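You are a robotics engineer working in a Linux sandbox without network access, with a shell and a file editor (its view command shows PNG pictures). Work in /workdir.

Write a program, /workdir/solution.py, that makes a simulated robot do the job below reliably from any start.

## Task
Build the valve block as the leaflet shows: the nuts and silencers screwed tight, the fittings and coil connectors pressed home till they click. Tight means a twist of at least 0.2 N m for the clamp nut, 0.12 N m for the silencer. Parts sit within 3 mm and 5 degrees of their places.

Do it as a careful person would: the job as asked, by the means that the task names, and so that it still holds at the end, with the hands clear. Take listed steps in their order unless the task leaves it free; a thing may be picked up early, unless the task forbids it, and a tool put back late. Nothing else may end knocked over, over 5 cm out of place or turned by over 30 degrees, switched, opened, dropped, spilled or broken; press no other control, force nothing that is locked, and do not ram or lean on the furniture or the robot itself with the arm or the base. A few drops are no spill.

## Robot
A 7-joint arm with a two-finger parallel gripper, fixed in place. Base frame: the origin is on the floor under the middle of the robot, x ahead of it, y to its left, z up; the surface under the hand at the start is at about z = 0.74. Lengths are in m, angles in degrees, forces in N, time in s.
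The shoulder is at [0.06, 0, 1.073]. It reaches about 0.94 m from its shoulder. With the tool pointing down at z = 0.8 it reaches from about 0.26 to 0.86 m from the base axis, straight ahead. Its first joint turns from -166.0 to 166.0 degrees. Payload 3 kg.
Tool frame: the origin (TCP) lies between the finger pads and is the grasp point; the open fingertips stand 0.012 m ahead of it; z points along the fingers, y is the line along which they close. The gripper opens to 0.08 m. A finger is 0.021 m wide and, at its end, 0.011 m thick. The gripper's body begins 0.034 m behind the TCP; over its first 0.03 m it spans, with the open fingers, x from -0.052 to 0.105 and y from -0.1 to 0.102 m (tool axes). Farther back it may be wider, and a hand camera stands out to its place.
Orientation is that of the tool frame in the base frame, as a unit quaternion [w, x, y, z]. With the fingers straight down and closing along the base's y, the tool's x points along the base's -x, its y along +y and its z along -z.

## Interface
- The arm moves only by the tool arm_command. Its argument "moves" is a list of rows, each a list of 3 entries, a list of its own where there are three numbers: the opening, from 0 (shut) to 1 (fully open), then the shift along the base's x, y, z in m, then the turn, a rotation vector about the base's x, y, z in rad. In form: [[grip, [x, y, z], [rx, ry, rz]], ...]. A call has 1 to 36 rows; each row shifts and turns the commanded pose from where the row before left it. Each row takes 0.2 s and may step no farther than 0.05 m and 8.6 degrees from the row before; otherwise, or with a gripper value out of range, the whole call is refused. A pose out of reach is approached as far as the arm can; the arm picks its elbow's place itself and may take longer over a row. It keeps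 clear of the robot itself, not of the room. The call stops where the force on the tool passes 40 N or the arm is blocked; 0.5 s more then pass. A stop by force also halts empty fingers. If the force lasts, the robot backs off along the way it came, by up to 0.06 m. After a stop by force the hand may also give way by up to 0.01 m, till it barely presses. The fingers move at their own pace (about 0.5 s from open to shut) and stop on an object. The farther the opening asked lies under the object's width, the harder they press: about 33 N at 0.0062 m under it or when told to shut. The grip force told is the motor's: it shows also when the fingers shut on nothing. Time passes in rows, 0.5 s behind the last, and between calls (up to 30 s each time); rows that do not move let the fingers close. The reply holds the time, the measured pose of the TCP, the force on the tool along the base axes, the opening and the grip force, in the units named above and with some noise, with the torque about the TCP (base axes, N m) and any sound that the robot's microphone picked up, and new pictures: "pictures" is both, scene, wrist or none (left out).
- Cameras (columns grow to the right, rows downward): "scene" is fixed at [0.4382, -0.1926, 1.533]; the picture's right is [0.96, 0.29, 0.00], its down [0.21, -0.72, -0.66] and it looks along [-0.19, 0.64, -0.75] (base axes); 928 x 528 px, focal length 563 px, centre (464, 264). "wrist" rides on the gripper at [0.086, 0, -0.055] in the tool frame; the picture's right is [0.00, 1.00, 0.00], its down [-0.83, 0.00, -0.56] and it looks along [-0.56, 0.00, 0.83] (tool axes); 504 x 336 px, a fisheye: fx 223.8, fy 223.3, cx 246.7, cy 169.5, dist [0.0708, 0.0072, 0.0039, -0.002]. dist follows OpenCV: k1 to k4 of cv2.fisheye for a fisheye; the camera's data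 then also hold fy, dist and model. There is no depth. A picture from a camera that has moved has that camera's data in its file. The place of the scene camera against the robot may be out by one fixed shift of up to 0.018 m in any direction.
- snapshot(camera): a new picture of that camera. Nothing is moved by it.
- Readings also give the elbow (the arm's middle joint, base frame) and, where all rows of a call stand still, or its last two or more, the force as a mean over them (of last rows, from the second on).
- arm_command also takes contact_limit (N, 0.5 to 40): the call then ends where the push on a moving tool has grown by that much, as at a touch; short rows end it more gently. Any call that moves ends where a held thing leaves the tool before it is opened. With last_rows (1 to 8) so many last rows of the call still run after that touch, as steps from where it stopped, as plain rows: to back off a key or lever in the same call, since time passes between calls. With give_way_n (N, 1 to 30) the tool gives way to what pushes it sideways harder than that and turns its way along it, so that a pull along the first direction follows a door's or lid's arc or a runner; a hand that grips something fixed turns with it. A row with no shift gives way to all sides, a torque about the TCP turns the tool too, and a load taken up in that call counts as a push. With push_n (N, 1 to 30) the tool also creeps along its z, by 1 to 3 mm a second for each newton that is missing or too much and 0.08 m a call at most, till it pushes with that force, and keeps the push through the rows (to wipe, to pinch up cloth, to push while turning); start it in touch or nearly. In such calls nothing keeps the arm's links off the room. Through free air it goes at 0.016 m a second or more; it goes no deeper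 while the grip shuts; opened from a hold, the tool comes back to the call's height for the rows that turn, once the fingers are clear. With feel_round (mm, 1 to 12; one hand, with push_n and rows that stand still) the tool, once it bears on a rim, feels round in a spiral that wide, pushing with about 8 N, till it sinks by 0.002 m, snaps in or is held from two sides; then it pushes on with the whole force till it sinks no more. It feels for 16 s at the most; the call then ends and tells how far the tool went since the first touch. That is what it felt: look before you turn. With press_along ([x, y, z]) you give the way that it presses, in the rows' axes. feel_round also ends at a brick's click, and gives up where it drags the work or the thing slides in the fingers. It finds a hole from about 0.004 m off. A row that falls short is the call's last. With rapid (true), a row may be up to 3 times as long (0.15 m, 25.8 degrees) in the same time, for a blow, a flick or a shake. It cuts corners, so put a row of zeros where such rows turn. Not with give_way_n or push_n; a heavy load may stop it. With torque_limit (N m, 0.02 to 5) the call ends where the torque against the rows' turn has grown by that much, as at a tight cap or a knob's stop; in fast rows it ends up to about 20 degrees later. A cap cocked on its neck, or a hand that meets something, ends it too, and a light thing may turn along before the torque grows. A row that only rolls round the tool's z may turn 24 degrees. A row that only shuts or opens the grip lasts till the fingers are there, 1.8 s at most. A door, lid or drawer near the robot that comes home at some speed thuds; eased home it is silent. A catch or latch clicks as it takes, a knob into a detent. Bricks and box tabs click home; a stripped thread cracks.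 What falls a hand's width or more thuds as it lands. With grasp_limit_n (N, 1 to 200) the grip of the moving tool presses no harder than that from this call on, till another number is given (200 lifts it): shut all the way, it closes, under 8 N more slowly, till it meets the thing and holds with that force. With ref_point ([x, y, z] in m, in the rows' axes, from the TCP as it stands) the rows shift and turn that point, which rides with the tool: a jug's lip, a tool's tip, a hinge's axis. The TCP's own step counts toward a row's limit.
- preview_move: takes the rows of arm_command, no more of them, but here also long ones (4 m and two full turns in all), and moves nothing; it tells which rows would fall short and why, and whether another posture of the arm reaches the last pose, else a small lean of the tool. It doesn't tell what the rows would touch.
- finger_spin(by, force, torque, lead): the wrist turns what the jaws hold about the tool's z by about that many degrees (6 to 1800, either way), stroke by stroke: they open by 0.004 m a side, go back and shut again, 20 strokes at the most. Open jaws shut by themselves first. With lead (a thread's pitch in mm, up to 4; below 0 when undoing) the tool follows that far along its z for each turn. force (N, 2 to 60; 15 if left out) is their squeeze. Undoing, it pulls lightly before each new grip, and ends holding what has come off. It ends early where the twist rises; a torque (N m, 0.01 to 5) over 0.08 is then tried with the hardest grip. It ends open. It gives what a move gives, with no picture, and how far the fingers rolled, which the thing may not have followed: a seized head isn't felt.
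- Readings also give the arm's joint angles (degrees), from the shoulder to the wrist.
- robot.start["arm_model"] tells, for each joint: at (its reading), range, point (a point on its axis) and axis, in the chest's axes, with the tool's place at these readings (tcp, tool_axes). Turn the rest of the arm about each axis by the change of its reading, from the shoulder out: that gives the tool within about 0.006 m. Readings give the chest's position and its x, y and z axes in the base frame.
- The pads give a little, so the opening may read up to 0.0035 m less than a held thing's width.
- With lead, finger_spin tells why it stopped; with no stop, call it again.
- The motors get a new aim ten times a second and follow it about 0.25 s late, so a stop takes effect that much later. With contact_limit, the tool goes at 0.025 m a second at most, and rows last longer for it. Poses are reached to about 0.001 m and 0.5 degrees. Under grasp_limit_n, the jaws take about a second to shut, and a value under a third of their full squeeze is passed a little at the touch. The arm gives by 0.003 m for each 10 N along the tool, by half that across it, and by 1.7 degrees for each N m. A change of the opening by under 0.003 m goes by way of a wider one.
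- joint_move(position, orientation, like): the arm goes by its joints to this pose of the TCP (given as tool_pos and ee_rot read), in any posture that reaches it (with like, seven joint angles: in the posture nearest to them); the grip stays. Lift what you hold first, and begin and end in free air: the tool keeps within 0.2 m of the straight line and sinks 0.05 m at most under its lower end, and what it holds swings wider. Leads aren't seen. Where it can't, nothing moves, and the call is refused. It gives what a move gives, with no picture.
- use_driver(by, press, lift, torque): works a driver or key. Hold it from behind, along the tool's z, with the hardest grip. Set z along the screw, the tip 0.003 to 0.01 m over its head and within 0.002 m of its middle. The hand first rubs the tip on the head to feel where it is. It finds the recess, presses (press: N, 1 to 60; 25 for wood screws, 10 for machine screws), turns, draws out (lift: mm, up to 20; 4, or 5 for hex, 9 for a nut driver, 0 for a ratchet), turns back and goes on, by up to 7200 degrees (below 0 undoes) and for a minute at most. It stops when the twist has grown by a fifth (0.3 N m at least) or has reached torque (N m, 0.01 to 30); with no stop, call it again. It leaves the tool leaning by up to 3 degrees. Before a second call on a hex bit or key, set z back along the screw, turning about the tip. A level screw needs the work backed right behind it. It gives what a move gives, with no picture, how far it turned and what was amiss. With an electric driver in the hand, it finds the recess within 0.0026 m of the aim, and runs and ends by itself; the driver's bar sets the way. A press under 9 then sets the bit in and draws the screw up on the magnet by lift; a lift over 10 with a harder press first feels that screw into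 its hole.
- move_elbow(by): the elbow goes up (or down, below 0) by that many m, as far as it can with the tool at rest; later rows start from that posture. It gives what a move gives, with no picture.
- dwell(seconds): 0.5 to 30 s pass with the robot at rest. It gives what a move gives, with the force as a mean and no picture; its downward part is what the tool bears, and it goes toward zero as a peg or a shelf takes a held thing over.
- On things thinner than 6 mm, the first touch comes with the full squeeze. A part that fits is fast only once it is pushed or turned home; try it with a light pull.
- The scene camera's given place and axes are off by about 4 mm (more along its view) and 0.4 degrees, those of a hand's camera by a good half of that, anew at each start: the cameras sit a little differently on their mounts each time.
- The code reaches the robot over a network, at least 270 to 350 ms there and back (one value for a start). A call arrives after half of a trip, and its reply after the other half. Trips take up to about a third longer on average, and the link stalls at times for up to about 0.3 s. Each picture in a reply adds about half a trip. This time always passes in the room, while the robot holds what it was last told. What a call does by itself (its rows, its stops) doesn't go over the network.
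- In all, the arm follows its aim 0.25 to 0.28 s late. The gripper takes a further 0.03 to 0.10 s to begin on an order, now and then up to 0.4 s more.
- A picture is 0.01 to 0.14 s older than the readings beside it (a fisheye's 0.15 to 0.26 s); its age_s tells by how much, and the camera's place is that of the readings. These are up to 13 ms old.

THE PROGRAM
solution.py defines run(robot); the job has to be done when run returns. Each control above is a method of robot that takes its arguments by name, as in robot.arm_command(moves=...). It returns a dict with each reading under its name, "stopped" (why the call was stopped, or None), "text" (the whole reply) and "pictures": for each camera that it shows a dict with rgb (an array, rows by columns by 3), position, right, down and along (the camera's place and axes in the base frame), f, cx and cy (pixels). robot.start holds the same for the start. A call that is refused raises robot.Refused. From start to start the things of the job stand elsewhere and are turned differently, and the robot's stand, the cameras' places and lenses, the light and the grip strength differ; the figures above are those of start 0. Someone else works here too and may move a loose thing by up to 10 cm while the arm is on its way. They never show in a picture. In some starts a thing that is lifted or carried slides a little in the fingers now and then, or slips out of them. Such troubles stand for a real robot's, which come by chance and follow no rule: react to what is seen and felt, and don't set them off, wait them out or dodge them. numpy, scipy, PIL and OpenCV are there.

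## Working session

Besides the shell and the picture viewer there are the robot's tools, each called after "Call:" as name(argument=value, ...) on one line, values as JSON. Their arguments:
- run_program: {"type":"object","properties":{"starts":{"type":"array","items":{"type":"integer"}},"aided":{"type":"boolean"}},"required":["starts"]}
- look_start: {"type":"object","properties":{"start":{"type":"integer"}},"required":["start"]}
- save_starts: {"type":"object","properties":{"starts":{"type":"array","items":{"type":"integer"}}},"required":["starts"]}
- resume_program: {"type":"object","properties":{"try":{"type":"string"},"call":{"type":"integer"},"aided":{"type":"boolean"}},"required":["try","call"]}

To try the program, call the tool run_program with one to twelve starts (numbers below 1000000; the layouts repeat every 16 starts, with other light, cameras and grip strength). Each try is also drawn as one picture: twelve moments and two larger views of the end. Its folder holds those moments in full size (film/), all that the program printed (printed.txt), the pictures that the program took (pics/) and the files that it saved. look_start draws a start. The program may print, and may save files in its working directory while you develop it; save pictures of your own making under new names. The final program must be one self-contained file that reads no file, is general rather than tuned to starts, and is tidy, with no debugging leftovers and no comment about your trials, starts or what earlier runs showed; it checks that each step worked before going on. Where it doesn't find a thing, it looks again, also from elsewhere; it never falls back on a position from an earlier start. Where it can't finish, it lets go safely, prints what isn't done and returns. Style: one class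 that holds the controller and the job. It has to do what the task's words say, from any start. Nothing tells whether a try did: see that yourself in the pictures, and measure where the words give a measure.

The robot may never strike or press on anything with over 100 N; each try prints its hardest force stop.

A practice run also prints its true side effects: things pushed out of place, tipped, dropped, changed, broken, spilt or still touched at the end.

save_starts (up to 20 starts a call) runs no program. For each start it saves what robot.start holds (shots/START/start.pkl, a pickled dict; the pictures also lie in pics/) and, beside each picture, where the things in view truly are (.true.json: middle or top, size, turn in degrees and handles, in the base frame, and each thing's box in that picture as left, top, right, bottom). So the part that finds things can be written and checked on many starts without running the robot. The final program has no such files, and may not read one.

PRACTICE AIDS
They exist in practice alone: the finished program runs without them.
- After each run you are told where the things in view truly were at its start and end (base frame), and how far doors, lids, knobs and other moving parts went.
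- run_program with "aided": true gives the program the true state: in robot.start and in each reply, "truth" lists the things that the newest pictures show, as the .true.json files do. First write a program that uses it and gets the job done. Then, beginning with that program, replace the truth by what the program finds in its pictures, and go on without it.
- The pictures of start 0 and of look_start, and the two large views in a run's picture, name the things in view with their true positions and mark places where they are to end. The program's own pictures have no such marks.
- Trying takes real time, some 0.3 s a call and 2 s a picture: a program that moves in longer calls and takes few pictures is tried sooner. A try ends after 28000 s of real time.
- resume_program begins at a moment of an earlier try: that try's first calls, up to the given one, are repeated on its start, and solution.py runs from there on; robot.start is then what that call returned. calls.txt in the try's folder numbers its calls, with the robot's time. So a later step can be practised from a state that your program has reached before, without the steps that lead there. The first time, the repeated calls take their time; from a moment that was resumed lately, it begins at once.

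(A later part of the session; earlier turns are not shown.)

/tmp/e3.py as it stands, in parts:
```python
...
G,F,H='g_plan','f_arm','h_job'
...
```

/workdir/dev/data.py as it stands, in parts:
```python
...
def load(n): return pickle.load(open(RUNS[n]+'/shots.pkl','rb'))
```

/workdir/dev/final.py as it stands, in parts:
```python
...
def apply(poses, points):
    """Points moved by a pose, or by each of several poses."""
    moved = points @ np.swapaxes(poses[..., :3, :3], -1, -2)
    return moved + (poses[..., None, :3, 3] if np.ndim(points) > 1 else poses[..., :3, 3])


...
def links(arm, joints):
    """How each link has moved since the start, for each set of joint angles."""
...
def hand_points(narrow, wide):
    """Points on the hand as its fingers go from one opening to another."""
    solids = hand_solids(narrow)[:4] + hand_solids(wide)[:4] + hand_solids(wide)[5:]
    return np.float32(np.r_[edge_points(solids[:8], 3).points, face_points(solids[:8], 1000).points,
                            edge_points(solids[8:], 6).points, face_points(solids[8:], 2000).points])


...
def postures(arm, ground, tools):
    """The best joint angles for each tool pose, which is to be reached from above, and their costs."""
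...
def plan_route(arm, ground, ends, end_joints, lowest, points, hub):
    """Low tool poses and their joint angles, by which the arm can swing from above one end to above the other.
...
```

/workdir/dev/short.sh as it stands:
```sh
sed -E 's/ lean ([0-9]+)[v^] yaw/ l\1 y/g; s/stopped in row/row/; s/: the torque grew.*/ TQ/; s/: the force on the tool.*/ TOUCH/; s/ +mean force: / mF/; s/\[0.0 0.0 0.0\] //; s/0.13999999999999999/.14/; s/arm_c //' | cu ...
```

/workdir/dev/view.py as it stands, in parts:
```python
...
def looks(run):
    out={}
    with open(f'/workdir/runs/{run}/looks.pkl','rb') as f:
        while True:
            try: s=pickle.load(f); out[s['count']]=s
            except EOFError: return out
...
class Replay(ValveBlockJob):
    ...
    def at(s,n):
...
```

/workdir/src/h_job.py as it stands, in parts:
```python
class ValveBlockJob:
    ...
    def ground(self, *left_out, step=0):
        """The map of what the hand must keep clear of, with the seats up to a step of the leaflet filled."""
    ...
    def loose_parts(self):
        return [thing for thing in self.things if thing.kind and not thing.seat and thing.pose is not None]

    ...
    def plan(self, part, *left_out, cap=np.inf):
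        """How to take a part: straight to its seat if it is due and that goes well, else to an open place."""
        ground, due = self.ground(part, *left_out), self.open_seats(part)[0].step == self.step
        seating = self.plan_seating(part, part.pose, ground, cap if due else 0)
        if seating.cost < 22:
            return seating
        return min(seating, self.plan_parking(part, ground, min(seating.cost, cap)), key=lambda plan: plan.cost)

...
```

```bash
cd /workdir; cat src/c_vision0.py src/d_vision1.py src/e_vision2.py
```

```text
# Cameras

def project(view, points):
    """Pixels, as column + 1j * row, of points given in the camera's frame."""
    right, below, ahead = np.moveaxis(points, -1, 0)
    if view.lens is None:
        scale = 1 / np.maximum(ahead, 1)
    else:
        radius = np.sqrt(right * right + below * below) + 1e-6
        angle = np.minimum(np.arctan2(radius, ahead), 1.6)
        scale = angle * np.polyval(view.lens, angle * angle) / radius
    return right * scale * view.focal[0] + view.centre[0] + 1j * (below * scale * view.focal[1] + view.centre[1])


@lru_cache
def pixel_rays(size, focal, centre, lens):
    """Direction of every pixel in the camera's frame."""
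    flat = (np.stack(np.indices(size)[::-1], -1) - centre) / focal
    radius = length(flat) + 1e-9
    angle = np.arctan(radius) if lens is None else radius
    for _ in range(0 if lens is None else 8):
        angle = radius / np.polyval(lens, angle ** 2)
    return np.dstack([flat * (np.sin(angle) / radius)[..., None], np.cos(angle)]).astype(np.float32)


def make_view(picture, mount=np.eye(4)):
    """A picture with its camera, whose given place is corrected by the mount."""
    axes = np.transpose([picture['right'], picture['down'], picture['along']])
    given = shift(*np.multiply(picture['position'], 1000) - TABLE_HEIGHT * Z)
    given[:3, :3] = Rotation.from_matrix(axes).as_matrix()
    lens = (*picture['dist'][::-1], 1.0) if 'dist' in picture else None
    focal, centre = (picture['f'], picture.get('fy', picture['f'])), (picture['cx'] - 0.5, picture['cy'] - 0.5)
    image = cv2.GaussianBlur(picture['rgb'].astype(np.float32), (0, 0), 0.6)
    rays = pixel_rays(image.shape[:2], focal, centre, lens)
    rim = cv2.dilate(np.uint8((picture['rgb'].max(2) < 3) & (rays[..., 2] < 0.6)), np.ones((9, 9))) > 0
    rim[:3] = rim[-3:] = rim[:, :3] = rim[:, -3:] = True
    return Record(image=image, given=given, pose=given @ mount, rays=rays, rim=rim, masks=[],
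                  lens=lens and np.float32(lens), focal=focal, centre=centre)


def pixel_index(view, pixels):
    """Flat index of the nearest pixels; outside the picture, that of its rim."""
    height, width = view.image.shape[:2]
    rows, columns = (pixels.imag + 0.5).astype(np.int32), (pixels.real + 0.5).astype(np.int32)
    return rows.clip(0, height - 1) * width + columns.clip(0, width - 1)


def paint(view, solids, pose):
    """Adds solids to what the view is expected to show."""
    local = inv(view.pose) @ pose
    eye, axes = inv(local)[:3, 3].astype(np.float32), local[:3, :3].astype(np.float32)
    for body in solids:
        along = np.linspace(body.edges[:, 0], body.edges[:, 1], 7).reshape(-1, 3)
        points = apply(local, along)
        if points[:, 2].max() > 0:
            pixels = project(view, points)
            window = tuple(slice(max(int(line.min()) - 3, 0), max(int(line.max()) + 4, 0))
                           for line in (pixels.imag, pixels.real))
            depth = entry(body, eye, view.rays[window] @ axes)
            nearer = depth < view.depth[window]
            view.depth[window][nearer] = depth[nearer]
            view.expected[window][nearer] = SHADE[body.colour]


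def expect(view, scenery):
    """Works out the depth and colour of each pixel from the view's masks and some pairs of solids and pose."""
    view.depth = np.where(view.rim, 0, 1e4).astype(np.float32)
    view.expected = np.full(view.rim.shape, SHADE['unknown'], np.uint8)
    for solids, pose in view.masks + scenery:
        paint(view, solids, pose)


# Finding things

def find_edges(view, pixels, normals, span):
    """Offset along each normal to the clearest edge nearby, and how clear that is."""
    offsets = np.arange(-span - 1, span + 1.01, 0.25)
    path = pixels[:, None] + offsets * normals[:, None]
    profile = cv2.remap(view.image, np.float32(path.real), np.float32(path.imag), cv2.INTER_CUBIC)
    slope, offsets = length(profile[:, 4:] - profile[:, :-4]), offsets[3:-3]
    before, here, after = slope[:, :-2], slope[:, 1:-1], slope[:, 2:]
    peaks = np.sqrt(here) * (here >= before) * (here > after) * np.exp(-0.5 * (offsets / span) ** 2)
    best = np.arange(len(pixels)), peaks.argmax(1)
    fine = 0.125 * (before - after)[best] / np.minimum((before + after - 2 * here)[best], -1e-6)
    return offsets[best[1]] + fine.clip(-0.25, 0.25), (here[best] / 12).clip(0, 1) * (peaks[best] > 1)


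def align(shape, pose, views, spread, axes=np.eye(4), spans=(3, 2, 1.5, 1.5), mount=(1e-3,) * 6):
    """Fits a shape's edges to those in the views.

    The spread tells how far the pose may shift and turn along the given axes, the mount the same
    for the camera on the hand. Returns the pose, the camera's correction and the share that fits.
    """
    pivot = axes.copy()
    pivot[:3, 3] = apply(pose, shape.middle)
    stiffness = np.diag((0.7 / np.maximum(np.r_[spread, mount], 1e-3)) ** 2)
    state, share = np.zeros(12), 0.0
    for span in spans:
        states = state + np.r_[np.zeros((1, 12)), 0.02 * np.eye(12)]
        poses = pivot @ motion(states[:, :6]) @ inv(pivot) @ pose
        slopes, misses, weights = [np.zeros((0, 12))], [[]], [[]]
        for view in views:
            local = inv(view.pose @ motion(states[:, 6:])) @ poses
            points = apply(local[0], shape.edges.points)
            shown = length(points) < view.depth.ravel()[pixel_index(view, project(view, points))] - 0.5
            shown &= edges_in_sight(shape.solids, shape.edges, inv(local[0])[:3, 3])
            if shown.any():
                pixels = project(view, apply(local, shape.edges.points[shown]))
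                ahead = project(view, apply(local[0], (shape.edges.points + shape.edges.ways)[shown]))
                normals = 1j * np.exp(1j * np.angle(ahead - pixels[0]))
                offsets, clearness = find_edges(view, pixels[0], normals, span)
                slopes.append(((pixels[1:] - pixels[0]) / normals).real.T / 0.02)
                misses.append(offsets)
                weights.append([clearness * shape.edges.size[shown], shape.edges.size[shown]])
        if len(slopes) == 1:
            break
        slopes, misses = np.concatenate(slopes), np.concatenate(misses)
        weights, sizes = np.concatenate(weights[1:], 1)
        step = np.zeros(12)
        for _ in range(8):
            trust = weights / (1 + ((misses - slopes @ step) / (0.25 * span)) ** 2) / 2
            step = np.linalg.solve(slopes.T @ (slopes * trust[:, None]) + stiffness,
                                   slopes.T @ (trust * misses) - stiffness @ state)
        state = state + step
        share = weights[abs(misses - slopes @ step) < 0.6].sum() / sizes.sum()
    return pivot @ motion(state[:6]) @ inv(pivot) @ pose, motion(state[6:]), share


def tones(image):
    logs = np.log(image)
    return np.stack([logs[..., 0] - logs[..., 1], logs[..., 2] - logs[..., 1], logs.mean(-1)], -1)


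def pale_blue(view):
    """Pixels that are pale blue beside the greys of the room."""
    red, blue, bright = np.moveaxis(tones(cv2.GaussianBlur(view.image, (0, 0), 1.5) + 10), -1, 0)
    pale = (blue - red < 0.7) & (bright > np.percentile(bright, 90) - 1.1)
    return (pale & (abs(red - np.percentile(red[pale], 75) + 0.17) < 0.08)
            & (abs(blue - np.percentile(blue[pale], 25) - 0.2) < 0.13))


def table_plane(view):
    """Where each pixel's ray meets the height of the table top; far away for rays that do not."""
    rays, eye = view.rays @ view.pose[:3, :3].T, view.pose[:3, 3]
    return (eye - rays * (eye[2] / np.minimum(rays[..., 2:], -0.01)))[..., :2]


def find_table(views, masks, shoulder):
    """The table top and the walls at it, given its pixels. Its frame stands on the edge nearest the robot."""
    flats, points = [table_plane(view) for view in views], []
    for flat, mask in zip(flats, masks):
        mask = cv2.morphologyEx(np.uint8(mask & (length(flat) < 1500)), cv2.MORPH_OPEN, np.ones((5, 5)))
        count, labels, patches, _ = cv2.connectedComponentsWithStats(cv2.dilate(mask, np.ones((15, 15))))
        if count > 1:
            points.append(flat[(labels == 1 + patches[1:, cv2.CC_STAT_AREA].argmax()) & (mask > 0)])
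    if not points:
        raise RuntimeError('the table is not in sight')
    points = np.concatenate(points)
    middle, _, angle = cv2.minAreaRect(np.float32(points))
    frame = max(turn(Z, angle + np.arange(0, 360, 90)), key=lambda axes: axes[:2, 1] @ (middle - shoulder[:2]))
    low, high = np.percentile(points @ frame[:2, :2], (0.02, 99.98), axis=0)
    pose, (width, depth) = frame @ shift((low[0] + high[0]) / 2, low[1]), high - low

    red, blue, _ = np.concatenate([tones(view.image + 10).reshape(-1, 3) for view in views]).T
    across, along = ((np.concatenate(flats).reshape(-1, 2) - pose[:2, 3]) @ pose[:2, :2]).T
    walls = [box('unknown', width + 400, 200, 0, 900, y=depth + OVERHANG + 100)]
    for side in -1, 1:
        strip = (abs(side * across - width / 2 - 100) < 70) & (abs(along - depth / 2) < depth / 2)
        if (blue - red > 0.8)[strip].sum() > 0.15 * strip.sum():
            walls.append(box('unknown', 200, 3 * depth, 0, 900, side * (width / 2 + OVERHANG + 100)))
    return Record(pose=pose, width=width, depth=depth, walls=walls,
                  solids=[box('table', width, depth, -20, -3, y=depth / 2)])


def read_colours(view, table):
    """Rates each pixel for each colour, given pixels most of which show the table."""
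    pixels = view.image[table if table.sum() > 500 else ~view.rim]
    redness = tones(pixels + 10)[:, 0]
    reference = np.median(pixels[abs(redness - np.percentile(redness, 30)) < 0.04], 0)
    relative = view.image / reference + 0.08
    seen = tones(relative).reshape(-1, 3).T.copy()
    view.fit = np.zeros((len(COLOURS), seen.shape[1]), np.float16)
    for index, clusters in enumerate(COLOURS.values()):
        for middle, spread in np.float32(clusters):
            distance = (((seen - middle[:, None]) / spread[:, None]) ** 2).sum(0)
            view.fit[index] = np.maximum(view.fit[index], 1 / (1 + (distance / 5) ** 2))
    surroundings = tones(cv2.medianBlur(np.uint8(view.image), 45) / reference + 0.08).reshape(-1, 3).T
    distance = (((seen - surroundings) / [[0.08], [0.1], [0.4]]) ** 2).sum(0)
    view.fit[SHADE['unknown']] = 0.7 / (1 + (distance / 5) ** 2)
    across, along = (cv2.Sobel(np.log(relative), -1, *order, scale=1 / 8) for order in ((1, 0), (0, 1)))
    xx, yy, xy = (cv2.GaussianBlur((one * other).sum(-1), (0, 0), 0.7).ravel()
                  for one, other in ((across, across), (along, along), (across, along)))
    view.grain = ((yy - xx - 2j * xy) / (xx + yy + 0.03 ** 2)).astype(np.complex64)


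def score(shape, poses, views, fine=True):
    """Rates poses by colours and edges: how much they explain, what share of the most, and that most."""
    total, possible = np.zeros((2, len(poses)))
    for view in views:
        local = (inv(view.pose) @ poses).astype(np.float32)
        middle = apply(local, shape.middle)
        rows = np.flatnonzero(middle[:, 2] + shape.radius > 0.4 * length(middle))
        if not len(rows):
            continue
        local, middle = local[rows, :3], middle[rows]
        towards = -(middle[:, None] @ local[..., :3])[:, 0]
        sight = (towards @ SIGHTS.T).argmax(1)
        points, colours, worth = (probe(shape, shape.middle + towards, 300) if fine
                                  else (column[sight] for column in shape.probes))
        points, count = local[..., :3] @ points + local[..., 3:], colours.shape[1]
        pixels = project(view, points.swapaxes(1, 2)).reshape(-1, 3, count)
        index = pixel_index(view, pixels[:, :2])
        distance = np.sqrt((points[..., :2 * count] ** 2).sum(1)).reshape(-1, 2, count)
        weights = (distance < view.depth.take(index) - 0.5) / count
        weights *= (worth * (200 / length(middle)).clip(max=1.5)[:, None])[..., None]
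        spots, ways = index[:, 0], pixels[:, 2] - pixels[:, 1]
        gains = view.fit[colours, spots] - view.fit[view.expected.take(spots), spots]
        agreement = (view.grain.take(index[:, 1]) * ways.conj() / (ways + 1e-6)).real
        total[rows] += (weights[:, 0] * gains + weights[:, 1] * agreement).sum(1)
        possible[rows] += weights.sum((1, 2))
    quality = total / (possible + 100)
    return Record(merit=total * abs(quality), quality=quality, seen=possible / shape.probes[2].sum(1).mean())


def guesses(shape, views, table, count, chance):
    """Resting poses that put the shape's key colour on pixels which show it and are not yet explained."""
    keyed = shape.faces.points[shape.faces.colour == shape.key]
    air = box('unknown', table.width, table.depth, 0, 45, y=table.depth / 2)
    found = [np.zeros((0, 4, 4))]
    for view in views:
        gain = view.fit[shape.key] - np.take_along_axis(view.fit, view.expected.reshape(1, -1), 0)[0]
        pixels, eye = np.flatnonzero(gain > 0.4), view.pose[:3, 3]
        rays = view.rays.reshape(-1, 3)[pixels] @ view.pose[:3, :3].T
        floors = (eye[2] + rays[:, 2] * view.depth.ravel()[pixels]).clip(0)
        over_table = entry(air, apply(inv(table.pose), eye), rays @ table.pose[:3, :3]) < np.inf
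        usable = np.flatnonzero(over_table & (rays[:, 2] < -0.3) & (floors < BLOCK_TOP + 1))
        if len(usable):
            number = count // len(views)
            picked = chance.choice(usable, number)
            poses = turn(Z, chance.uniform(0, 360, number)) @ chance.choice(shape.rests, number)
            poses[:, 2, 3] += floors[picked] * (chance.random(number) < 0.5)
            points = (poses @ shift(*chance.choice(keyed, number).T))[:, :3, 3]
            poses[:, :3, 3] += eye + rays[picked] * ((points[:, 2] - eye[2]) / rays[picked, 2])[:, None] - points
            found.append(poses)
    return np.concatenate(found)


def level_axes(poses):
    """Level frames headed along the first axis of each pose that lies flat."""
    flat = np.where(abs(poses[..., 2:3, 0]) < 0.7, poses[..., :2, 0], poses[..., :2, 2])
    return turn(Z, np.degrees(np.arctan2(flat[..., 1], flat[..., 0])))


def evolve(shape, poses, views, spread, chance, axes=None, rounds=5, keep=3, brood=30):
    """Improves poses by random steps that shrink; returns the best distinct ones, best first."""
    merits = score(shape, poses, views, fine=False).merit
    for age in range(rounds + 1):
        order = np.argsort(-merits)
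        marks = apply(poses[order], shape.marks)
        alive, free = [], np.ones(len(order), bool)
        while free.any() and len(alive) < max(keep * 0.75 ** age, min(keep, 5)):
            alive.append(free.argmax())
            free &= length(marks - marks[alive[-1]]).max(1) > min(0.6 * shape.radius, 15) * 0.85 ** age
        poses, merits = poses[order[alive]], merits[order[alive]]
        if age < rounds:
            parents = np.repeat(poses, brood, 0)
            pivots = level_axes(parents) if axes is None else np.tile(axes, (len(parents), 1, 1))
            pivots[:, :3, 3] = apply(parents, shape.middle)
            steps = chance.laplace(size=(len(parents), 6)) * (chance.random((len(parents), 6)) < 0.65)
            young = pivots @ motion(steps * spread * 0.72 ** age) @ inv(pivots) @ parents
            poses = np.concatenate([poses, young])
            merits = np.concatenate([merits, score(shape, young, views, fine=False).merit])
    return poses


def slides(shape, reach):
    """Spread for a thing that lies flat; the clamp bar may also slope along its length."""
    swing = np.degrees(reach / shape.radius)
    return np.array([2 * reach, reach, reach, 0, swing, swing] if shape.slopes else [reach, reach, 0, 0, 0, swing])


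def settle(shape, poses, views, spread, chance, axes=None, **effort):
    """The best pose near the given ones, fitted to the edges, with its rating."""
    poses = evolve(shape, poses, views, spread, chance, axes, **effort)[:2]
    spans = (2, 1.5) if shape.radius < 60 else (6, 3, 2, 1.5)
    poses = np.array([align(shape, pose, views, spread, level_axes(pose) if axes is None else axes, spans)[0]
                      for pose in poses])
    rating = score(shape, poses, views)
    best = rating.merit.argmax()
    return Record(pose=poses[best], **{name: values[best] for name, values in vars(rating).items()})


def untwisted(shape, pose, like):
    """A round thing's pose, turned about its own axis to agree with another."""
    change = inv(like) @ pose
    twist = np.degrees(np.arctan2(change[1, 0] - change[0, 1], change[0, 0] + change[1, 1]))
    return pose @ turn(Z, -twist) if shape.is_round else pose


def stands(pose):
    """Whether a part is upright on the table."""
    return pose[2, 2] > 0.9999 and abs(pose[2, 3]) < 0.5


def identify(shape, near, views, chance):
    """Decides how a thing lies at a place: in one of its resting poses, or else propped up on something."""
    middle, floor = apply(near, shape.middle), max(apply(near, shape.corners)[:, 2].min(), 0)
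    headings = shift(middle[0], middle[1]) @ level_axes(near) @ turn(Z, np.arange(0, 360, 180 if shape.slopes else 30))
    found = [settle(shape, shift(z=height) @ headings @ rest, views, slides(shape, 3 + shape.radius / 50), chance, keep=5)
             for rest in shape.rests for height in ({0, floor} if floor > 3 else {0})]
    found[0].merit *= 1.04
    best = max(found, key=lambda match: match.merit)
    if len(shape.rests) > 1:
        spread = np.r_[2, 2, 3, np.degrees([3 / shape.radius] * 3)]
        propped = settle(shape, np.array([match.pose for match in found]), views, spread, chance, brood=60)
        if propped.merit > 1.12 * best.merit and apply(propped.pose, shape.corners)[:, 2].min() > -2.5:
            return propped
    return best


def clear_of(scenery, shape, poses):
    """Those of the poses that do not put the shape's middle in or against a known thing."""
    for solids, pose in scenery:
        middles = apply(inv(pose), apply(poses, shape.middle))
        gaps = [(middles @ body.planes[:, :3].T + body.planes[:, 3]).max(1) for body in solids]
        poses = poses[np.min(gaps, 0) > 3.5]
    return poses


def search(shape, views, table, scenery, chance):
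    """The likeliest places of a thing among what the views show and the scenery does not explain."""
    poses, matches = clear_of(scenery, shape, guesses(shape, views, table, 2500, chance)), []
    if len(poses):
        poses = evolve(shape, poses, views, slides(shape, 1.5 + shape.radius / 12), chance, None, 7, 50, 10)
    while len(poses := clear_of(scenery, shape, poses)) and len(matches) < 3:
        best = poses[score(shape, poses, views).merit.argmax()]
        matches.append(identify(shape, best, views, chance))
        if matches[-1].quality > shape.doubt + 0.1:
            break
        scenery = scenery + [(shape.solids, best)]
    return matches
```

```bash
cd /workdir; grep -m3 joint_move runs/024_start185/calls.txt | cut -c1-400; grep -i -m5 "refus" runs/024_start185/calls.txt | cut -c1-500; cat dev/q3.py | head -50
```

```text
3 11.4 s joint_move
6 16.1 s joint_move
8 18.8 s joint_move
from view import *
np.set_printoptions(suppress=True,linewidth=200,precision=1)
j=Replay('024_start205'); j.at(max(k for k in j.looks if k<309)); print('from',j.joints.round())
part=j.things[-1]; T=j.manifold.pose@shift(-231.3,242.1,31.9)@inv(shift(*(inv(j.manifold.pose)@j.tool)[:3,3]))@inv(j.manifold.pose)@j.tool
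j.width=56; j.take(part,inv(shift(z=12)@part.pose)@T); j.st=dict(j.st,tool=T); j.aim=T
rel,sp,end=j.choose_place(); G=rel@j.grasp; g=j.ground(); q,c=postures(j.arm,g,G[None]); print(q.round(),c)
pts=np.r_[releasing_hand(56), apply(inv(j.grasp), part.shape.edges.points)]
t,qq=plan_route(j.arm,g,np.array([T,G]),np.r_[[j.joints],q],50,pts,apply(j.table.pose,100*Y)); print(apply(inv(j.table.pose),t[:,:3,3]).round(),qq.round())
print('wall',[w.corners[:,0].max() for w in j.table.walls],'shoulder',apply(inv(j.table.pose),j.arm.pivots[0]))
for a,b in zip(qq,qq[1:]):
  for q in np.linspace(a,b,7):
    m=links(j.arm,q[None])[0]; tool=m[6]@j.arm.tool; L=inv(j.table.pose)
    print(q.round(),'tcp',apply(L,tool[:3,3]),'hand minx',apply(L@tool,pts)[:,0].min().round(),'wrist minx',apply(L@m[5],j.arm.wrist)[:,0].min().round(),'elbow',apply(L@m[2],j.arm.pivots[3]))
```

```bash
cd /workdir; grep -n "MISHAP" runs/024_start185/log.txt; n=$(grep -n "finds no way" runs/024_start185/log.txt | head -1 | cut -d: -f1); sed -n "$((n-22)),$((n+3))p" runs/024_start185/log.txt | sh dev/short.sh 170; grep -n "<choose plan\|<move" runs/024_start185/log.txt | sh dev/short.sh 150 | awk -F: -v n=$n '$1>n-40' | head -16
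```

```text
414:  MISHAP the arm finds no way
480:  MISHAP the arm finds no way
544:  MISHAP the arm finds no way
619:  MISHAP the arm finds no way
   >let_go
    #201 437s 2x [0.0 0.0 2.7] r0 g0  -> [-18.0 -34.2 49.0] l2 y -179.9 F[-0.4 -1.2 4.3] Tz0.00 w13.1 g37  
    #202 438s 1x r0 g21  -> [-18.1 -34.0 47.8] l2 y -179.9 F[-0.2 0.4 0.5] Tz0.01 w20.9 g0 mF[-0.19, -0.06, 0.61]
    #203 440s 5x [0.0 0.0 25.0] r0 g21  -> [-17.9 -34.3 73.1] l2 y -179.9 F[0.6 -0.5 0.4] Tz0.02 w20.9 g0  
   #204 look
   >check_seated  
      settle q0.45 seen1.65 moved [-0.1 -0.3 -0.6] [-0.0 -0.0 -1.7]
<move  plan fitting cost 1.1 seats True w14/30 at [35.0 206.2 26.5] l0 y -266.4 cpu 5.8
>choose
 >plan fitting [167.9 -105.7 -0.0] l0 y -226.8
 <plan plan fitting cost inf seats False cpu 12.4
 >plan fitting [167.9 -105.7 -0.0] l0 y -226.8
 <plan plan fitting cost 13.9 seats True w14/30 at [164.5 -99.4 28.9] l20 y -241.8 cpu 15.1
<choose plan fitting cost 13.9 seats True w14/30 at [164.5 -99.4 28.9] l20 y -241.8 cpu 27.5
>move plan fitting cost 13.9 seats True w14/30 at [164.5 -99.4 28.9] l20 y -241.8
 >inspect fitting [167.9 -105.7 -0.0] l0 y -226.8  30.000
  #205 472s 2x [0.0 0.0 26.1] r0 g21  -> [-18.9 -33.5 100.0] l2 y -179.9 F[-0.1 -0.3 -0.2] Tz0.02 w20.9 g0  
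  #206 472s joint   -> [-18.9 -33.5 100.0] l2 y -179.9 F[-0.1 -0.3 -0.2] Tz0.02 w20.9 g0  
  #207 475s 3x [0.0 0.0 50.0] r0 g21  -> [-18.4 -33.7 150.0] l2 y -179.9 F[0.5 0.0 -0.8] Tz0.01 w20.9 g0  
  #208 475s joint   -> [-18.4 -33.7 150.0] l2 y -179.9 F[0.5 0.0 -0.8] Tz0.01 w20.9 g0  
  #209 478s 3x [0.0 0.0 60.0] r0 g21  -> [-18.0 -33.9 210.5] l2 y -179.9 F[0.7 -0.5 0.3] Tz0.01 w20.9 g0  
  #210 478s joint   -> [-18.0 -33.9 210.5] l2 y -179.9 F[0.7 -0.5 0.3] Tz0.01 w20.9 g0  
  MISHAP the arm finds no way
 <inspect  fitting [167.9 -105.7 -0.0] l0 y -226.8 cpu 5.8
<move  plan fitting cost 13.9 seats True w14/30 at [164.5 -99.4 28.9] l20 y -241.8 cpu 5.8
#211 480s 4x [0.0 0.0 20.0] r0 g21  -> [-18.5 -33.8 229.4] l2 y -179.9 F[0.3 -0.6 -1.2] Tz-0.01 w20.9 g0  
399:<move  plan fitting cost 1.1 seats True w14/30 at [35.0 206.2 26.5] l0 y -266.4 cpu 5.8
405:<choose plan fitting cost 13.9 seats True w14/30 at [164.5 -99.4 28.9] l20 y -241.8 cpu 27.5
416:<move  plan fitting cost 13.9 seats True w14/30 at [164.5 -99.4 28.9] l20 y -241.8 cpu 5.8
472:<choose plan fitting cost 21.9 seats True w14/30 at [163.6 -99.8 28.9] l20 y -237.7 cpu 26.3
482:<move  plan fitting cost 21.9 seats True w14/30 at [163.6 -99.8 28.9] l20 y -237.7 cpu 2.7
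536:<choose plan fitting cost 29.0 seats True w14/30 at [165.6 -102.8 28.4] l20 y -238.5 cpu 35.9
546:<move  plan fitting cost 29.0 seats True w14/30 at [165.6 -102.8 28.4] l20 y -238.5 cpu 3.4
603:<choose plan fitting cost 23.2 seats True w14/30 at [168.3 -106.5 32.6] l30 y -232.2 cpu 23.2
621:<move  plan fitting cost 23.2 seats True w14/30 at [168.3 -106.5 32.6] l30 y -232.2 cpu 4.2
678:<choose plan fitting cost 38.7 seats True w14/30 at [168.0 -106.6 32.6] l30 y -234.3 cpu 42.8
730:<move  plan fitting cost 38.7 seats True w14/30 at [167.9 -106.6 32.6] l30 y -234.3 cpu 37.8
777:<move  plan clamp bar cost 20.5 seats False w16/32 at [-12.7 115.8 25.2] l0 y -180.8 cpu 9.8
787:<choose plan green valve cost 0.6 seats True w21/37 at [-113.8 217.2 40.6] l0 y -203.7 cpu 2.5
839:<move  plan green valve cost 0.6 seats True w21/37 at [-113.2 217.4 40.6] l0 y -203.8 cpu 4.7
847:<choose plan blanking block cost 1.9 seats True w56/72 at [-257.4 230.4 22.1] l0 y -229.4 cpu 5.5
899:<move  plan blanking block cost 1.9 seats True w56/72 at [-257.8 230.3 22.1] l0 y -229.3 cpu 4.8
```

```bash
cd /workdir; sed -n 605,622p runs/024_start185/log.txt | sh dev/short.sh 150; sed -n 678,730p runs/024_start185/log.txt | sh dev/short.sh 150; cat dev/view.py; cd dev; python3 - <<'E'
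import pickle,numpy as np
np.set_printoptions(suppress=True,linewidth=200,precision=1)
f=open('../runs/024_start185/looks.pkl','rb')
while 1:
    try: s=pickle.load(f)
    except EOFError: break
    if 200<s['count']<330: print(s['count'],np.array(s['q']),s['tool'][:3,3])
E
```

```text
 >inspect fitting [167.8 -105.9 -0.0] l0 y -97.2  30.000
  #255 637s joint   -> [168.7 -106.6 214.6] l30 y -232.0 F[0.1 0.4 1.3] Tz-0.01 w20.9 g0  
  #256 639s 8x [0.0 0.0 -115.0] r0 g30  -> [168.8 -107.1 99.0] l30 y -232.1 F[0.5 0.2 -0.5] Tz0.01 w30.1 g0  
  #257 look
    identify q0.63 seen1.24 [168.8 -99.9 5.5] l14 y -229.6
  #258 643s joint   -> [126.4 -56.6 100.3] l40 y -229.7 F[-0.8 -0.4 1.5] Tz-0.01 w30.1 g0  
  #259 644s 1x [0.0 0.0 -7.4] r0 g30  -> [126.6 -56.5 92.9] l40 y -229.7 F[-0.2 0.2 -0.4] Tz0.03 w30.1 g0  
  #260 look
  #261 648s 1x [0.0 0.0 17.4] r0 g30  -> [126.6 -57.0 110.3] l40 y -229.7 F[-0.4 1.0 -0.3] Tz-0.01 w30.1 g0  
  #262 648s joint   -> [126.6 -57.0 110.3] l40 y -229.7 F[-0.4 1.0 -0.3] Tz-0.01 w30.1 g0  
  #263 650s 3x [0.0 0.0 50.0] r0 g30  -> [126.7 -56.6 160.2] l40 y -229.6 F[-0.2 -0.2 0.5] Tz0.01 w30.1 g0  
  #264 650s joint   -> [126.7 -56.6 160.2] l40 y -229.6 F[-0.2 -0.2 0.5] Tz0.01 w30.1 g0  
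  #265 652s 3x [0.0 0.0 60.0] r0 g30  -> [127.0 -57.1 220.6] l40 y -229.7 F[0.1 0.3 -0.6] Tz-0.03 w30.1 g0  
  #266 652s joint   -> [127.0 -57.1 220.6] l40 y -229.7 F[0.1 0.3 -0.6] Tz-0.03 w30.1 g0  
  MISHAP the arm finds no way
 <inspect  fitting [167.8 -105.9 -0.0] l0 y -97.2 cpu 4.2
<move  plan fitting cost 23.2 seats True w14/30 at [168.3 -106.5 32.6] l30 y -232.2 cpu 4.2
#267 654s 4x [0.0 0.0 20.0] r0 g30  -> [126.1 -56.7 240.2] l40 y -229.7 F[-0.2 -0.1 0.1] Tz0.02 w30.1 g0  
<choose plan fitting cost 38.7 seats True w14/30 at [168.0 -106.6 32.6] l30 y -234.3 cpu 42.8
>move plan fitting cost 38.7 seats True w14/30 at [168.0 -106.6 32.6] l30 y -234.3
 >inspect fitting [167.5 -105.9 -0.0] l0 y -189.3  30.000
  #279 703s joint   -> [167.2 -106.0 215.3] l30 y -234.3 F[0.1 -0.3 -0.6] Tz-0.01 w30.1 g0  
  #280 705s 8x [0.0 0.0 -115.0] r0 g30  -> [167.6 -107.2 100.2] l30 y -234.4 F[-0.5 0.5 0.6] Tz-0.01 w30.1 g0  
  #281 look
    identify q0.61 seen1.26 [167.1 -106.0 -0.0] l0 y -203.6
 <inspect  fitting [167.1 -106.0 -0.0] l0 y -203.6 cpu 0.8
 >plan fitting [167.1 -106.0 -0.0] l0 y -203.6
 <plan plan fitting cost 38.7 seats True w14/30 at [167.6 -106.6 32.6] l30 y -233.6 cpu 33.4
 >pick plan fitting cost 38.7 seats True w14/30 at [167.6 -106.6 32.6] l30 y -233.6
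  #282 737s 3x [0.0 0.0 50.0] r0 g30  -> [167.7 -106.8 150.3] l30 y -234.4 F[0.8 0.7 0.2] Tz0.00 w30.1 g0  
  #283 738s joint   -> [166.6 -106.2 150.0] l30 y -233.7 F[0.0 -0.5 0.2] Tz0.03 w30.1 g0  
  #284 740s 6x [0.0 0.0 -87.4] r0 g30  -> [167.3 -106.2 62.4] l30 y -233.7 F[-0.4 0.3 0.4] Tz0.05 w30.1 g0  
  #285 look
  >refit fitting [167.1 -106.0 -0.0] l0 y -233.6 
     settle q0.61 seen1.58 moved [0.1 -0.1 -0.0] [0.0 0.0 16.2]
  <refit True fitting [167.2 -105.9 -0.0] l0 y -233.6 cpu 0.1
  #286 743s 2x [0.1 -0.1 -6.0] r0 g30  -> [167.1 -106.3 57.6] l30 y -233.7 F[-0.7 0.2 0.8] Tz-0.03 w30.1 g0  
  #287 745s 5x [0.0 0.0 -24.0] r0 g30 conta=4.0 -> [167.5 -106.3 33.2] l30 y -233.7 F[-1.0 -0.2 -0.2] Tz-0.06 w30.1 g0 STOP row 5 TOUCH
  #288 746s 1x r0 g0  -> [167.5 -106.3 33.2] l30 y -233.7 F[-0.1 -0.2 0.6] Tz-0.02 w12.6 g37 mF[-0.41, -0.12, 0.43]
  #289 748s 3x [0.0 0.0 12.0] r0 g0 conta=10 -> [166.7 -106.3 45.2] l30 y -233.7 F[-0.4 -0.9 0.4] Tz0.01 w12.6 g37  
   grasp [-17.0 0.0 28.5] [0.500 0.000 -0.866]
 >insert
  #290 750s 4x [0.0 0.0 83.0] r0 g0  -> [167.1 -105.7 128.6] l30 y -233.7 F[-0.9 0.1 -1.2] Tz0.05 w12.6 g37  
  #291 752s joint   -> [54.7 -34.3 128.4] l30 y -210.1 F[-0.3 0.9 1.1] Tz-0.01 w12.5 g37  
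  #292 look
  >refit_manifold 
  >refit_held 
     settle q0.22 seen1.41 moved [-0.3 -0.0 0.2] [-0.6 0.5 0.1]
     settle q0.25 seen1.45 moved [0.0 1.5 -2.6] [-0.5 0.5 -0.0]
    grasp [-16.8 0.3 28.4] [0.488 -0.003 -0.873]
  #293 756s 7x [-0.1 -0.1 -50.2] r1 g0  -> [54.7 -34.2 77.7] l29 y -210.2 F[0.6 -0.1 0.0] Tz-0.01 w12.5 g37  
  #294 look
  >refit_manifold 
  >refit_held 
     settle q0.28 seen1.46 moved [-0.3 -0.3 -0.7] [-1.1 0.8 0.1]
     settle q0.28 seen1.46 moved [0.0 -0.1 -1.1] [-1.2 0.4 -0.9]
    grasp [-17.0 0.1 29.3] [0.480 -0.002 -0.878]
  >press_home 
   #295 759s 4x [-0.1 -0.3 -10.1] r1 g0 conta=4 -> [55.1 -34.5 67.5] l29 y -210.3 F[-0.2 0.9 0.5] Tz-0.02 w12.5 g37  
   #296 762s 11x [0.0 0.0 -15.0] r0 g0 conta=4 -> [54.6 -34.5 54.6] l29 y -210.1 F[0.0 1.4 -0.8] Tz-0.01 w12.5 g37 STOP row 11 TOUCH
   #297 764s 6x r0 g0 push_=10 -> [54.6 -34.5 54.6] l29 y -210.0 F[-5.0 0.4 9.9] Tz-0.02 w12.5 g36 mF[-4.49, 0.43, 10.0]
  <press_home True cpu 0.0
  >leave_in seat fitting 54
   >let_go
    #298 765s 2x [0.0 0.0 3.0] r0 g0  -> [54.6 -34.5 54.6] l29 y -210.1 F[-1.9 2.2 0.4] Tz0.04 w12.5 g37  
    #299 767s 1x r0 g21  -> [55.1 -33.7 55.6] l29 y -210.1 F[0.1 -0.8 -0.3] Tz0.00 w21.3 g0 mF[-0.36, 0.55, -0.08]
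    #300 769s 5x [0.0 0.0 25.0] r0 g21  -> [55.5 -33.5 80.3] l29 y -210.1 F[0.3 -0.6 0.2] Tz0.00 w21.3 g0  
   #301 look
   >check_seated  
      settle q0.48 seen1.65 moved [-0.1 -0.1 -0.3] [0.0 -0.0 0.2]
<move  plan fitting cost 38.7 seats True w14/30 at [167.9 -106.6 32.6] l30 y -234.3 cpu 37.8
import sys,pickle,json; sys.path.insert(0,'/workdir/dev')
from final import *
import final, os
_p='/tmp/shapes.pkl'
if os.path.exists(_p) and os.path.getmtime(_p)>os.path.getmtime('/workdir/src/b_models.py'): SH=pickle.load(open(_p,'rb'))
else: SH=make_shapes(); pickle.dump(SH,open(_p,'wb'))
final.make_shapes=lambda:SH
def looks(run):
    out={}
    with open(f'/workdir/runs/{run}/looks.pkl','rb') as f:
        while True:
            try: s=pickle.load(f); out[s['count']]=s
            except EOFError: return out
def picture(run,k):
    d=f'/workdir/runs/{run}/pics/'; f=sorted((x for x in os.listdir(d) if x.endswith('wrist.json')),key=lambda x:int(x.split('_')[0]))[k+1]
    p=json.load(open(d+f)); p['rgb']=cv2.imread(d+f[:-4]+'png')[...,::-1]; return p
class Replay(ValveBlockJob):
    def __init__(s,run):
        s.run,s.looks=run,looks(run)
        super().__init__(Record(Refused=KeyError,start=pickle.load(open(f'/workdir/runs/{run}/start.pkl','rb')),snapshot=lambda camera:{'pictures':{'wrist':picture(run,list(s.looks).index(s.n))}}))
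    tool=property(lambda s:s.st['tool'] if hasattr(s,'st') else tool_pose(s.now))
    def at(s,n):
        s.n=n; st=s.st=s.looks[n]; s.mount,s.aim,s.step,s.grasp=st['mount'],st['aim'],st['step'],st['grasp']; s.table=Record(**st['table'])
        s.now=dict(s.now,width=st['width'],**{'joint angles':st['q']}); s.opening=s.width=1000*st['width']
        for k,d in zip(s.seats,st['done']): k.done,k.part=d,None
        for t,(name,P,k) in zip(s.things,st['things']):
            t.pose=P; t.seat=None if k is None else s.seats[k]
            if t.seat: t.seat.part=t
        s.held=None if st['held'] is None else s.things[st['held']]
        return s.look()
    def draw(s,view,things=None,scale=2):
        im=cv2.resize(np.uint8(view.image[...,::-1].clip(0,255)),None,fx=scale,fy=scale,interpolation=cv2.INTER_CUBIC); s.expect([view])
        for t in things or s.things:
            if t.pose is None: continue
            L=inv(view.pose)@t.pose; P=apply(L,t.shape.edges.points); px=project(view,P)
            ok=edges_in_sight(t.shape.solids,t.shape.edges,inv(L)[:3,3])&(length(P)<view.depth.ravel()[pixel_index(view,px)]+2)
            for p in px[ok]: cv2.circle(im,(int((p.real+.5)*scale),int((p.imag+.5)*scale)),0,(255,0,255),-1)
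        cv2.putText(im,f'{s.run} #{s.n}',(60,20),0,.6,(0,255,255),2); return im
def sheet(ims,cols,name='/workdir/pics/s.png'):
    ims=list(ims)
    while len(ims)%cols: ims.append(ims[0]*0)
    cv2.imwrite(name,np.vstack([np.hstack(ims[k:k+cols]) for k in range(0,len(ims),cols)]))
if __name__=='__main__':
    j=Replay(sys.argv[1]); ns=[int(a) for a in sys.argv[2:]]; sc=2 if len(ns)<2 else 1.5
    sheet([j.draw(j.at(max(k for k in j.looks if k<=n)),scale=sc) for n in ns],min(2,len(ns)))
204 [ 37.7   7.2  10.5 161.    0.6  10.5 -42.3] [305.9 281.7  73.1]
214 [ 44.6 -20.4   0.5 159.5   0.3  40.9  41. ] [320.4 261.7 215.1]
216 [ 48.4   1.1   7.5 136.    0.   43.   71.5] [339.6 412.1 215.1]
218 [ 40.1  10.1   3.9 124.1  -0.8  45.7  32.2] [461.6 387.6 214.7]
220 [ 11.6 -11.1  -2.3 150.4  -0.7  40.4  23.1] [476.5  68.2 215. ]
222 [ 18.4 -36.1  -0.1 171.4   0.1  44.7  12.1] [342.2  93.9 215.1]
231 [ 39.9 -22.8   2.6 161.6   1.7  41.1  43.9] [324.5 240.1 214.9]
233 [ 46.4   1.9   9.  135.2  -0.7  43.1  55.6] [345.9 413.3 214.5]
235 [ 42.   16.2   3.7 115.1  -1.1  48.9   3.8] [479.  425.9 215.2]
237 [ 11.3  -8.7  -1.8 147.7  -0.1  41.1  25.9] [489.6  71.9 214.7]
246 [ 42.9 -14.7  -0.5 154.    0.   40.7  59.8] [355.3 270.6 215.2]
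248 [ 49.3   1.4   4.2 135.6  -0.1  43.   35.8] [357.4 401.9 214.8]
250 [ 42.7  14.2   0.6 118.   -0.1  48.   24.1] [484.9 401.4 214.9]
252 [  8.4 -14.1  -0.4 153.5   0.1  40.6  18.7] [459.3  56.5 214.8]
254 [ 17.3 -33.2   1.6 169.6   1.3  43.3  34. ] [353.6  98.9 215.1]
257 [ 29.8 -10.9   1.3 172.   -3.9  48.9  -3.2] [231.9  95.   99. ]
260 [ 30.9   5.9   3.  153.6  -4.8  60.4  -2.2] [282.6 137.   92.9]
270 [ 37.1 -21.1   1.8 160.1   1.2  40.9  32. ] [345.2 229.  214.9]
272 [ 47.5   0.   10.1 137.5  -0.3  42.5  43.9] [323.4 414.5 215.1]
274 [ 45.3  16.3   1.8 115.   -0.7  48.6  29. ] [468.9 438.1 214.9]
276 [ 10.6 -13.1   0.  152.5   0.4  40.7  38.3] [462.2  75.7 215.1]
278 [ 18.8 -34.8   0.4 170.6   0.5  43.9  19.4] [346.   99.5 214.8]
281 [ 29.3 -11.    1.7 171.8  -2.7  49.3  -2.2] [232.   96.2 100.2]
285 [ 28.3  -0.6   2.3 170.8  -4.4  39.9  -1.3] [233.   96.5  62.4]
292 [ 34.3   0.9   9.7 150.3  -9.3  58.3  -8.7] [305.4 208.7 128.4]
294 [ 34.    9.2   9.2 150.4 -12.3  49.5  -5.8] [305.4 209.   77.7]
301 [ 33.6   8.5   9.4 150.9 -12.2  49.2  -6.2] [306.1 207.9  80.3]
305 [ 31.5  14.    3.1 141.   -1.9  25.1 -52.5] [455.6 275.3 100. ]
308 [ 34.9  11.6   0.  141.1  -0.5  27.3  35.6] [455.3 275.3 115.6]
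310 [ 34.5  11.6   0.4 140.9   0.3  27.6 -45.3] [455.5 275.5 115.7]
313 [ 32.8  20.9   1.8 140.1  -0.8  18.7 -53.7] [455.1 274.7  55.6]
321 [   7.    19.6    1.7  147.9   -3.3   12.4 -108.5] [490.1  70.6  39.2]
329 [ 36.5  31.4   0.6 110.7  -0.6  38.1 -28.5] [557.2 376.1 100.5]
```

```bash
cd /workdir/dev; export OMP_NUM_THREADS=1; python3 - <<'E'
import pickle,numpy as np,glob
np.set_printoptions(suppress=True,linewidth=200,precision=1)
for p in sorted(glob.glob('../runs/02*/looks.pkl')):
  f=open(p,'rb')
  while 1:
    try: s=pickle.load(f)
    except EOFError: break
    if abs(s['q'][2])>45 and s['count']>20: print(p[8:22],s['count'],np.array(s['q']),s['tool'][:3,3])
E
cat > q4.py <<'E'
from view import *
np.set_printoptions(suppress=True,linewidth=200,precision=1)
j=Replay('024_start185'); j.at(204)
part=[t for t in j.loose_parts() if t.name=='fitting'][0]
p=j.plan(part); G=p.start@p.approach; g=j.ground(); q,c=postures(j.arm,g,G[None]); print(p.cost,q,c)
for h in 100,150,210:
  t,qq=plan_route(j.arm,g,np.array([j.aim,G]),np.r_[[j.joints],q],h,hand_points(21,21),apply(j.table.pose,100*Y)); print(t[:,:3,3].round(),qq.round())
  for a,b in zip(qq,qq[1:]):
    m=links(j.arm,np.linspace(a,b,7)); print((m[:,6]@j.arm.tool)[:,:3,3].round())
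print(j.arm.limits)
E
python3 q4.py; cat probe2.py | head -40
```

```text
023_start185/l 119 [ -40.8  -31.8   92.6  168.6   75.1   33.1 -113.3] [309.8 142.8  83. ]
023_start185/l 254 [-49.7 -87.8  68.8 166.6  69.2  92.6 -38.1] [337.   67.1 215.6]
024_start185/l 119 [ -40.9  -31.8   92.4  168.5   74.5   33.2 -112.7] [310.6 142.6  83.3]
13.851615111721957 [[-56.7 -36.6 111.8 168.4  70.   45.5 -45. ]] [5.4]
[[306. 282. 100.]
 [240. 100. 100.]] [[ 38.   1.  11. 162.   5.  16. -45.]
 [-33. -58.  87. 172.  65.  72. -44.]]
[[306. 282. 100.]
 [300. 268. 135.]
 [290. 247. 157.]
 [278. 219. 163.]
 [266. 187. 153.]
 [254. 147. 130.]
 [240. 100. 100.]]
[[306. 282. 150.]
 [240. 100. 150.]] [[ 38.  -9.  12. 162.   8.  26. -47.]
 [-29. -73.  77. 171.  60.  89. -46.]]
[[306. 282. 150.]
 [298. 260. 184.]
 [286. 233. 205.]
 [272. 204. 209.]
 [259. 174. 199.]
 [249. 139. 177.]
 [240. 100. 150.]]
[[306. 282. 210.]
 [240. 100. 210.]] [[ 37. -20.  13. 160.  10.  38. -48.]
 [-36. -93.  70. 166.  55. 109. -54.]]
[[306. 282. 210.]
 [299. 249. 249.]
 [285. 216. 271.]
 [268. 186. 275.]
 [254. 159. 264.]
 [244. 131. 240.]
 [240. 100. 210.]]
[[-164.  164.]
 [ -99.   99.]
 [-164.  164.]
 [  32.  177.]
 [-164.  164.]
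 [ -33.  179.]
 [-209.  119.]]


def run(robot):
    global _job
    j = _job = ValveBlockJob(robot)
    j.come_over_table(); j.get_bearings()
    def tell(tag, goal):
        print(tag, _f(j.joints, 0), 'err', _f(j.tool[:3, 3] - goal[:3, 3]), _f(spin(goal, j.tool)), str(j.now['stopped'])[:60], 't', round(j.now['t']))
    def line(goal, tag):
        try: j.glide(goal, 60)
        except RuntimeError as e: print('  !', str(e)[:100])
        tell(tag, goal)
    seat = j.manifold.pose @ shift(121.3, -29.4)
    out = unit(np.r_[seat[:2, 3] - j.arm.pivots[0, :2], 0]); bearing = np.degrees(np.arctan2(out[1], out[0]))
    def rolls(tag):
        for a in 90, -180, 90:
            try: j.roll(a, pace=16)
            except RuntimeError as e: print('  !', str(e)[:100])
            tell(f'{tag} roll {a}', j.aim)
    over = lambda z, d=0, yaw=45: down(*(seat[:3, 3] + d * out + z * Z), bearing + yaw)
    j.opening = 36
    j.go(over(150, 100), 0); tell('a0', over(150, 100))
    line(over(100, 100), 'a1'); line(over(100, 50), 'a2'); line(over(100, 0), 'a3'); rolls('a'); line(over(140, 0), 'a4'); line(over(150, 100), 'a5')
    for name, guess in ('flip', [bearing - 10, 25, 20, 145, 150, -18, -150]), ('side', [bearing - 60, 30, 70, 160, -85, 30, 0]):
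        try:
            j.go(over(200, 120), 0)
            q, ok = solve(j.arm, over(130)[None], np.array([guess]), 4); q[:, 6] = (q[:, 6] + 45 + 180) % 360 - 180 - 45
            yaw = 45 + (q[0, 6] + 45)
            q, ok = solve(j.arm, over(130, 0, yaw)[None], np.r_[q[0, :6], -45][None], 4); print(name, _f(q, 0), ok)
            j.swing(over(130, 0, yaw), q[0]); tell(name, over(130, 0, yaw))
            line(over(100, 0, yaw), name); rolls(name); line(over(140, 0, yaw), name)
        except RuntimeError as e: print('  !', str(e)[:200])
```

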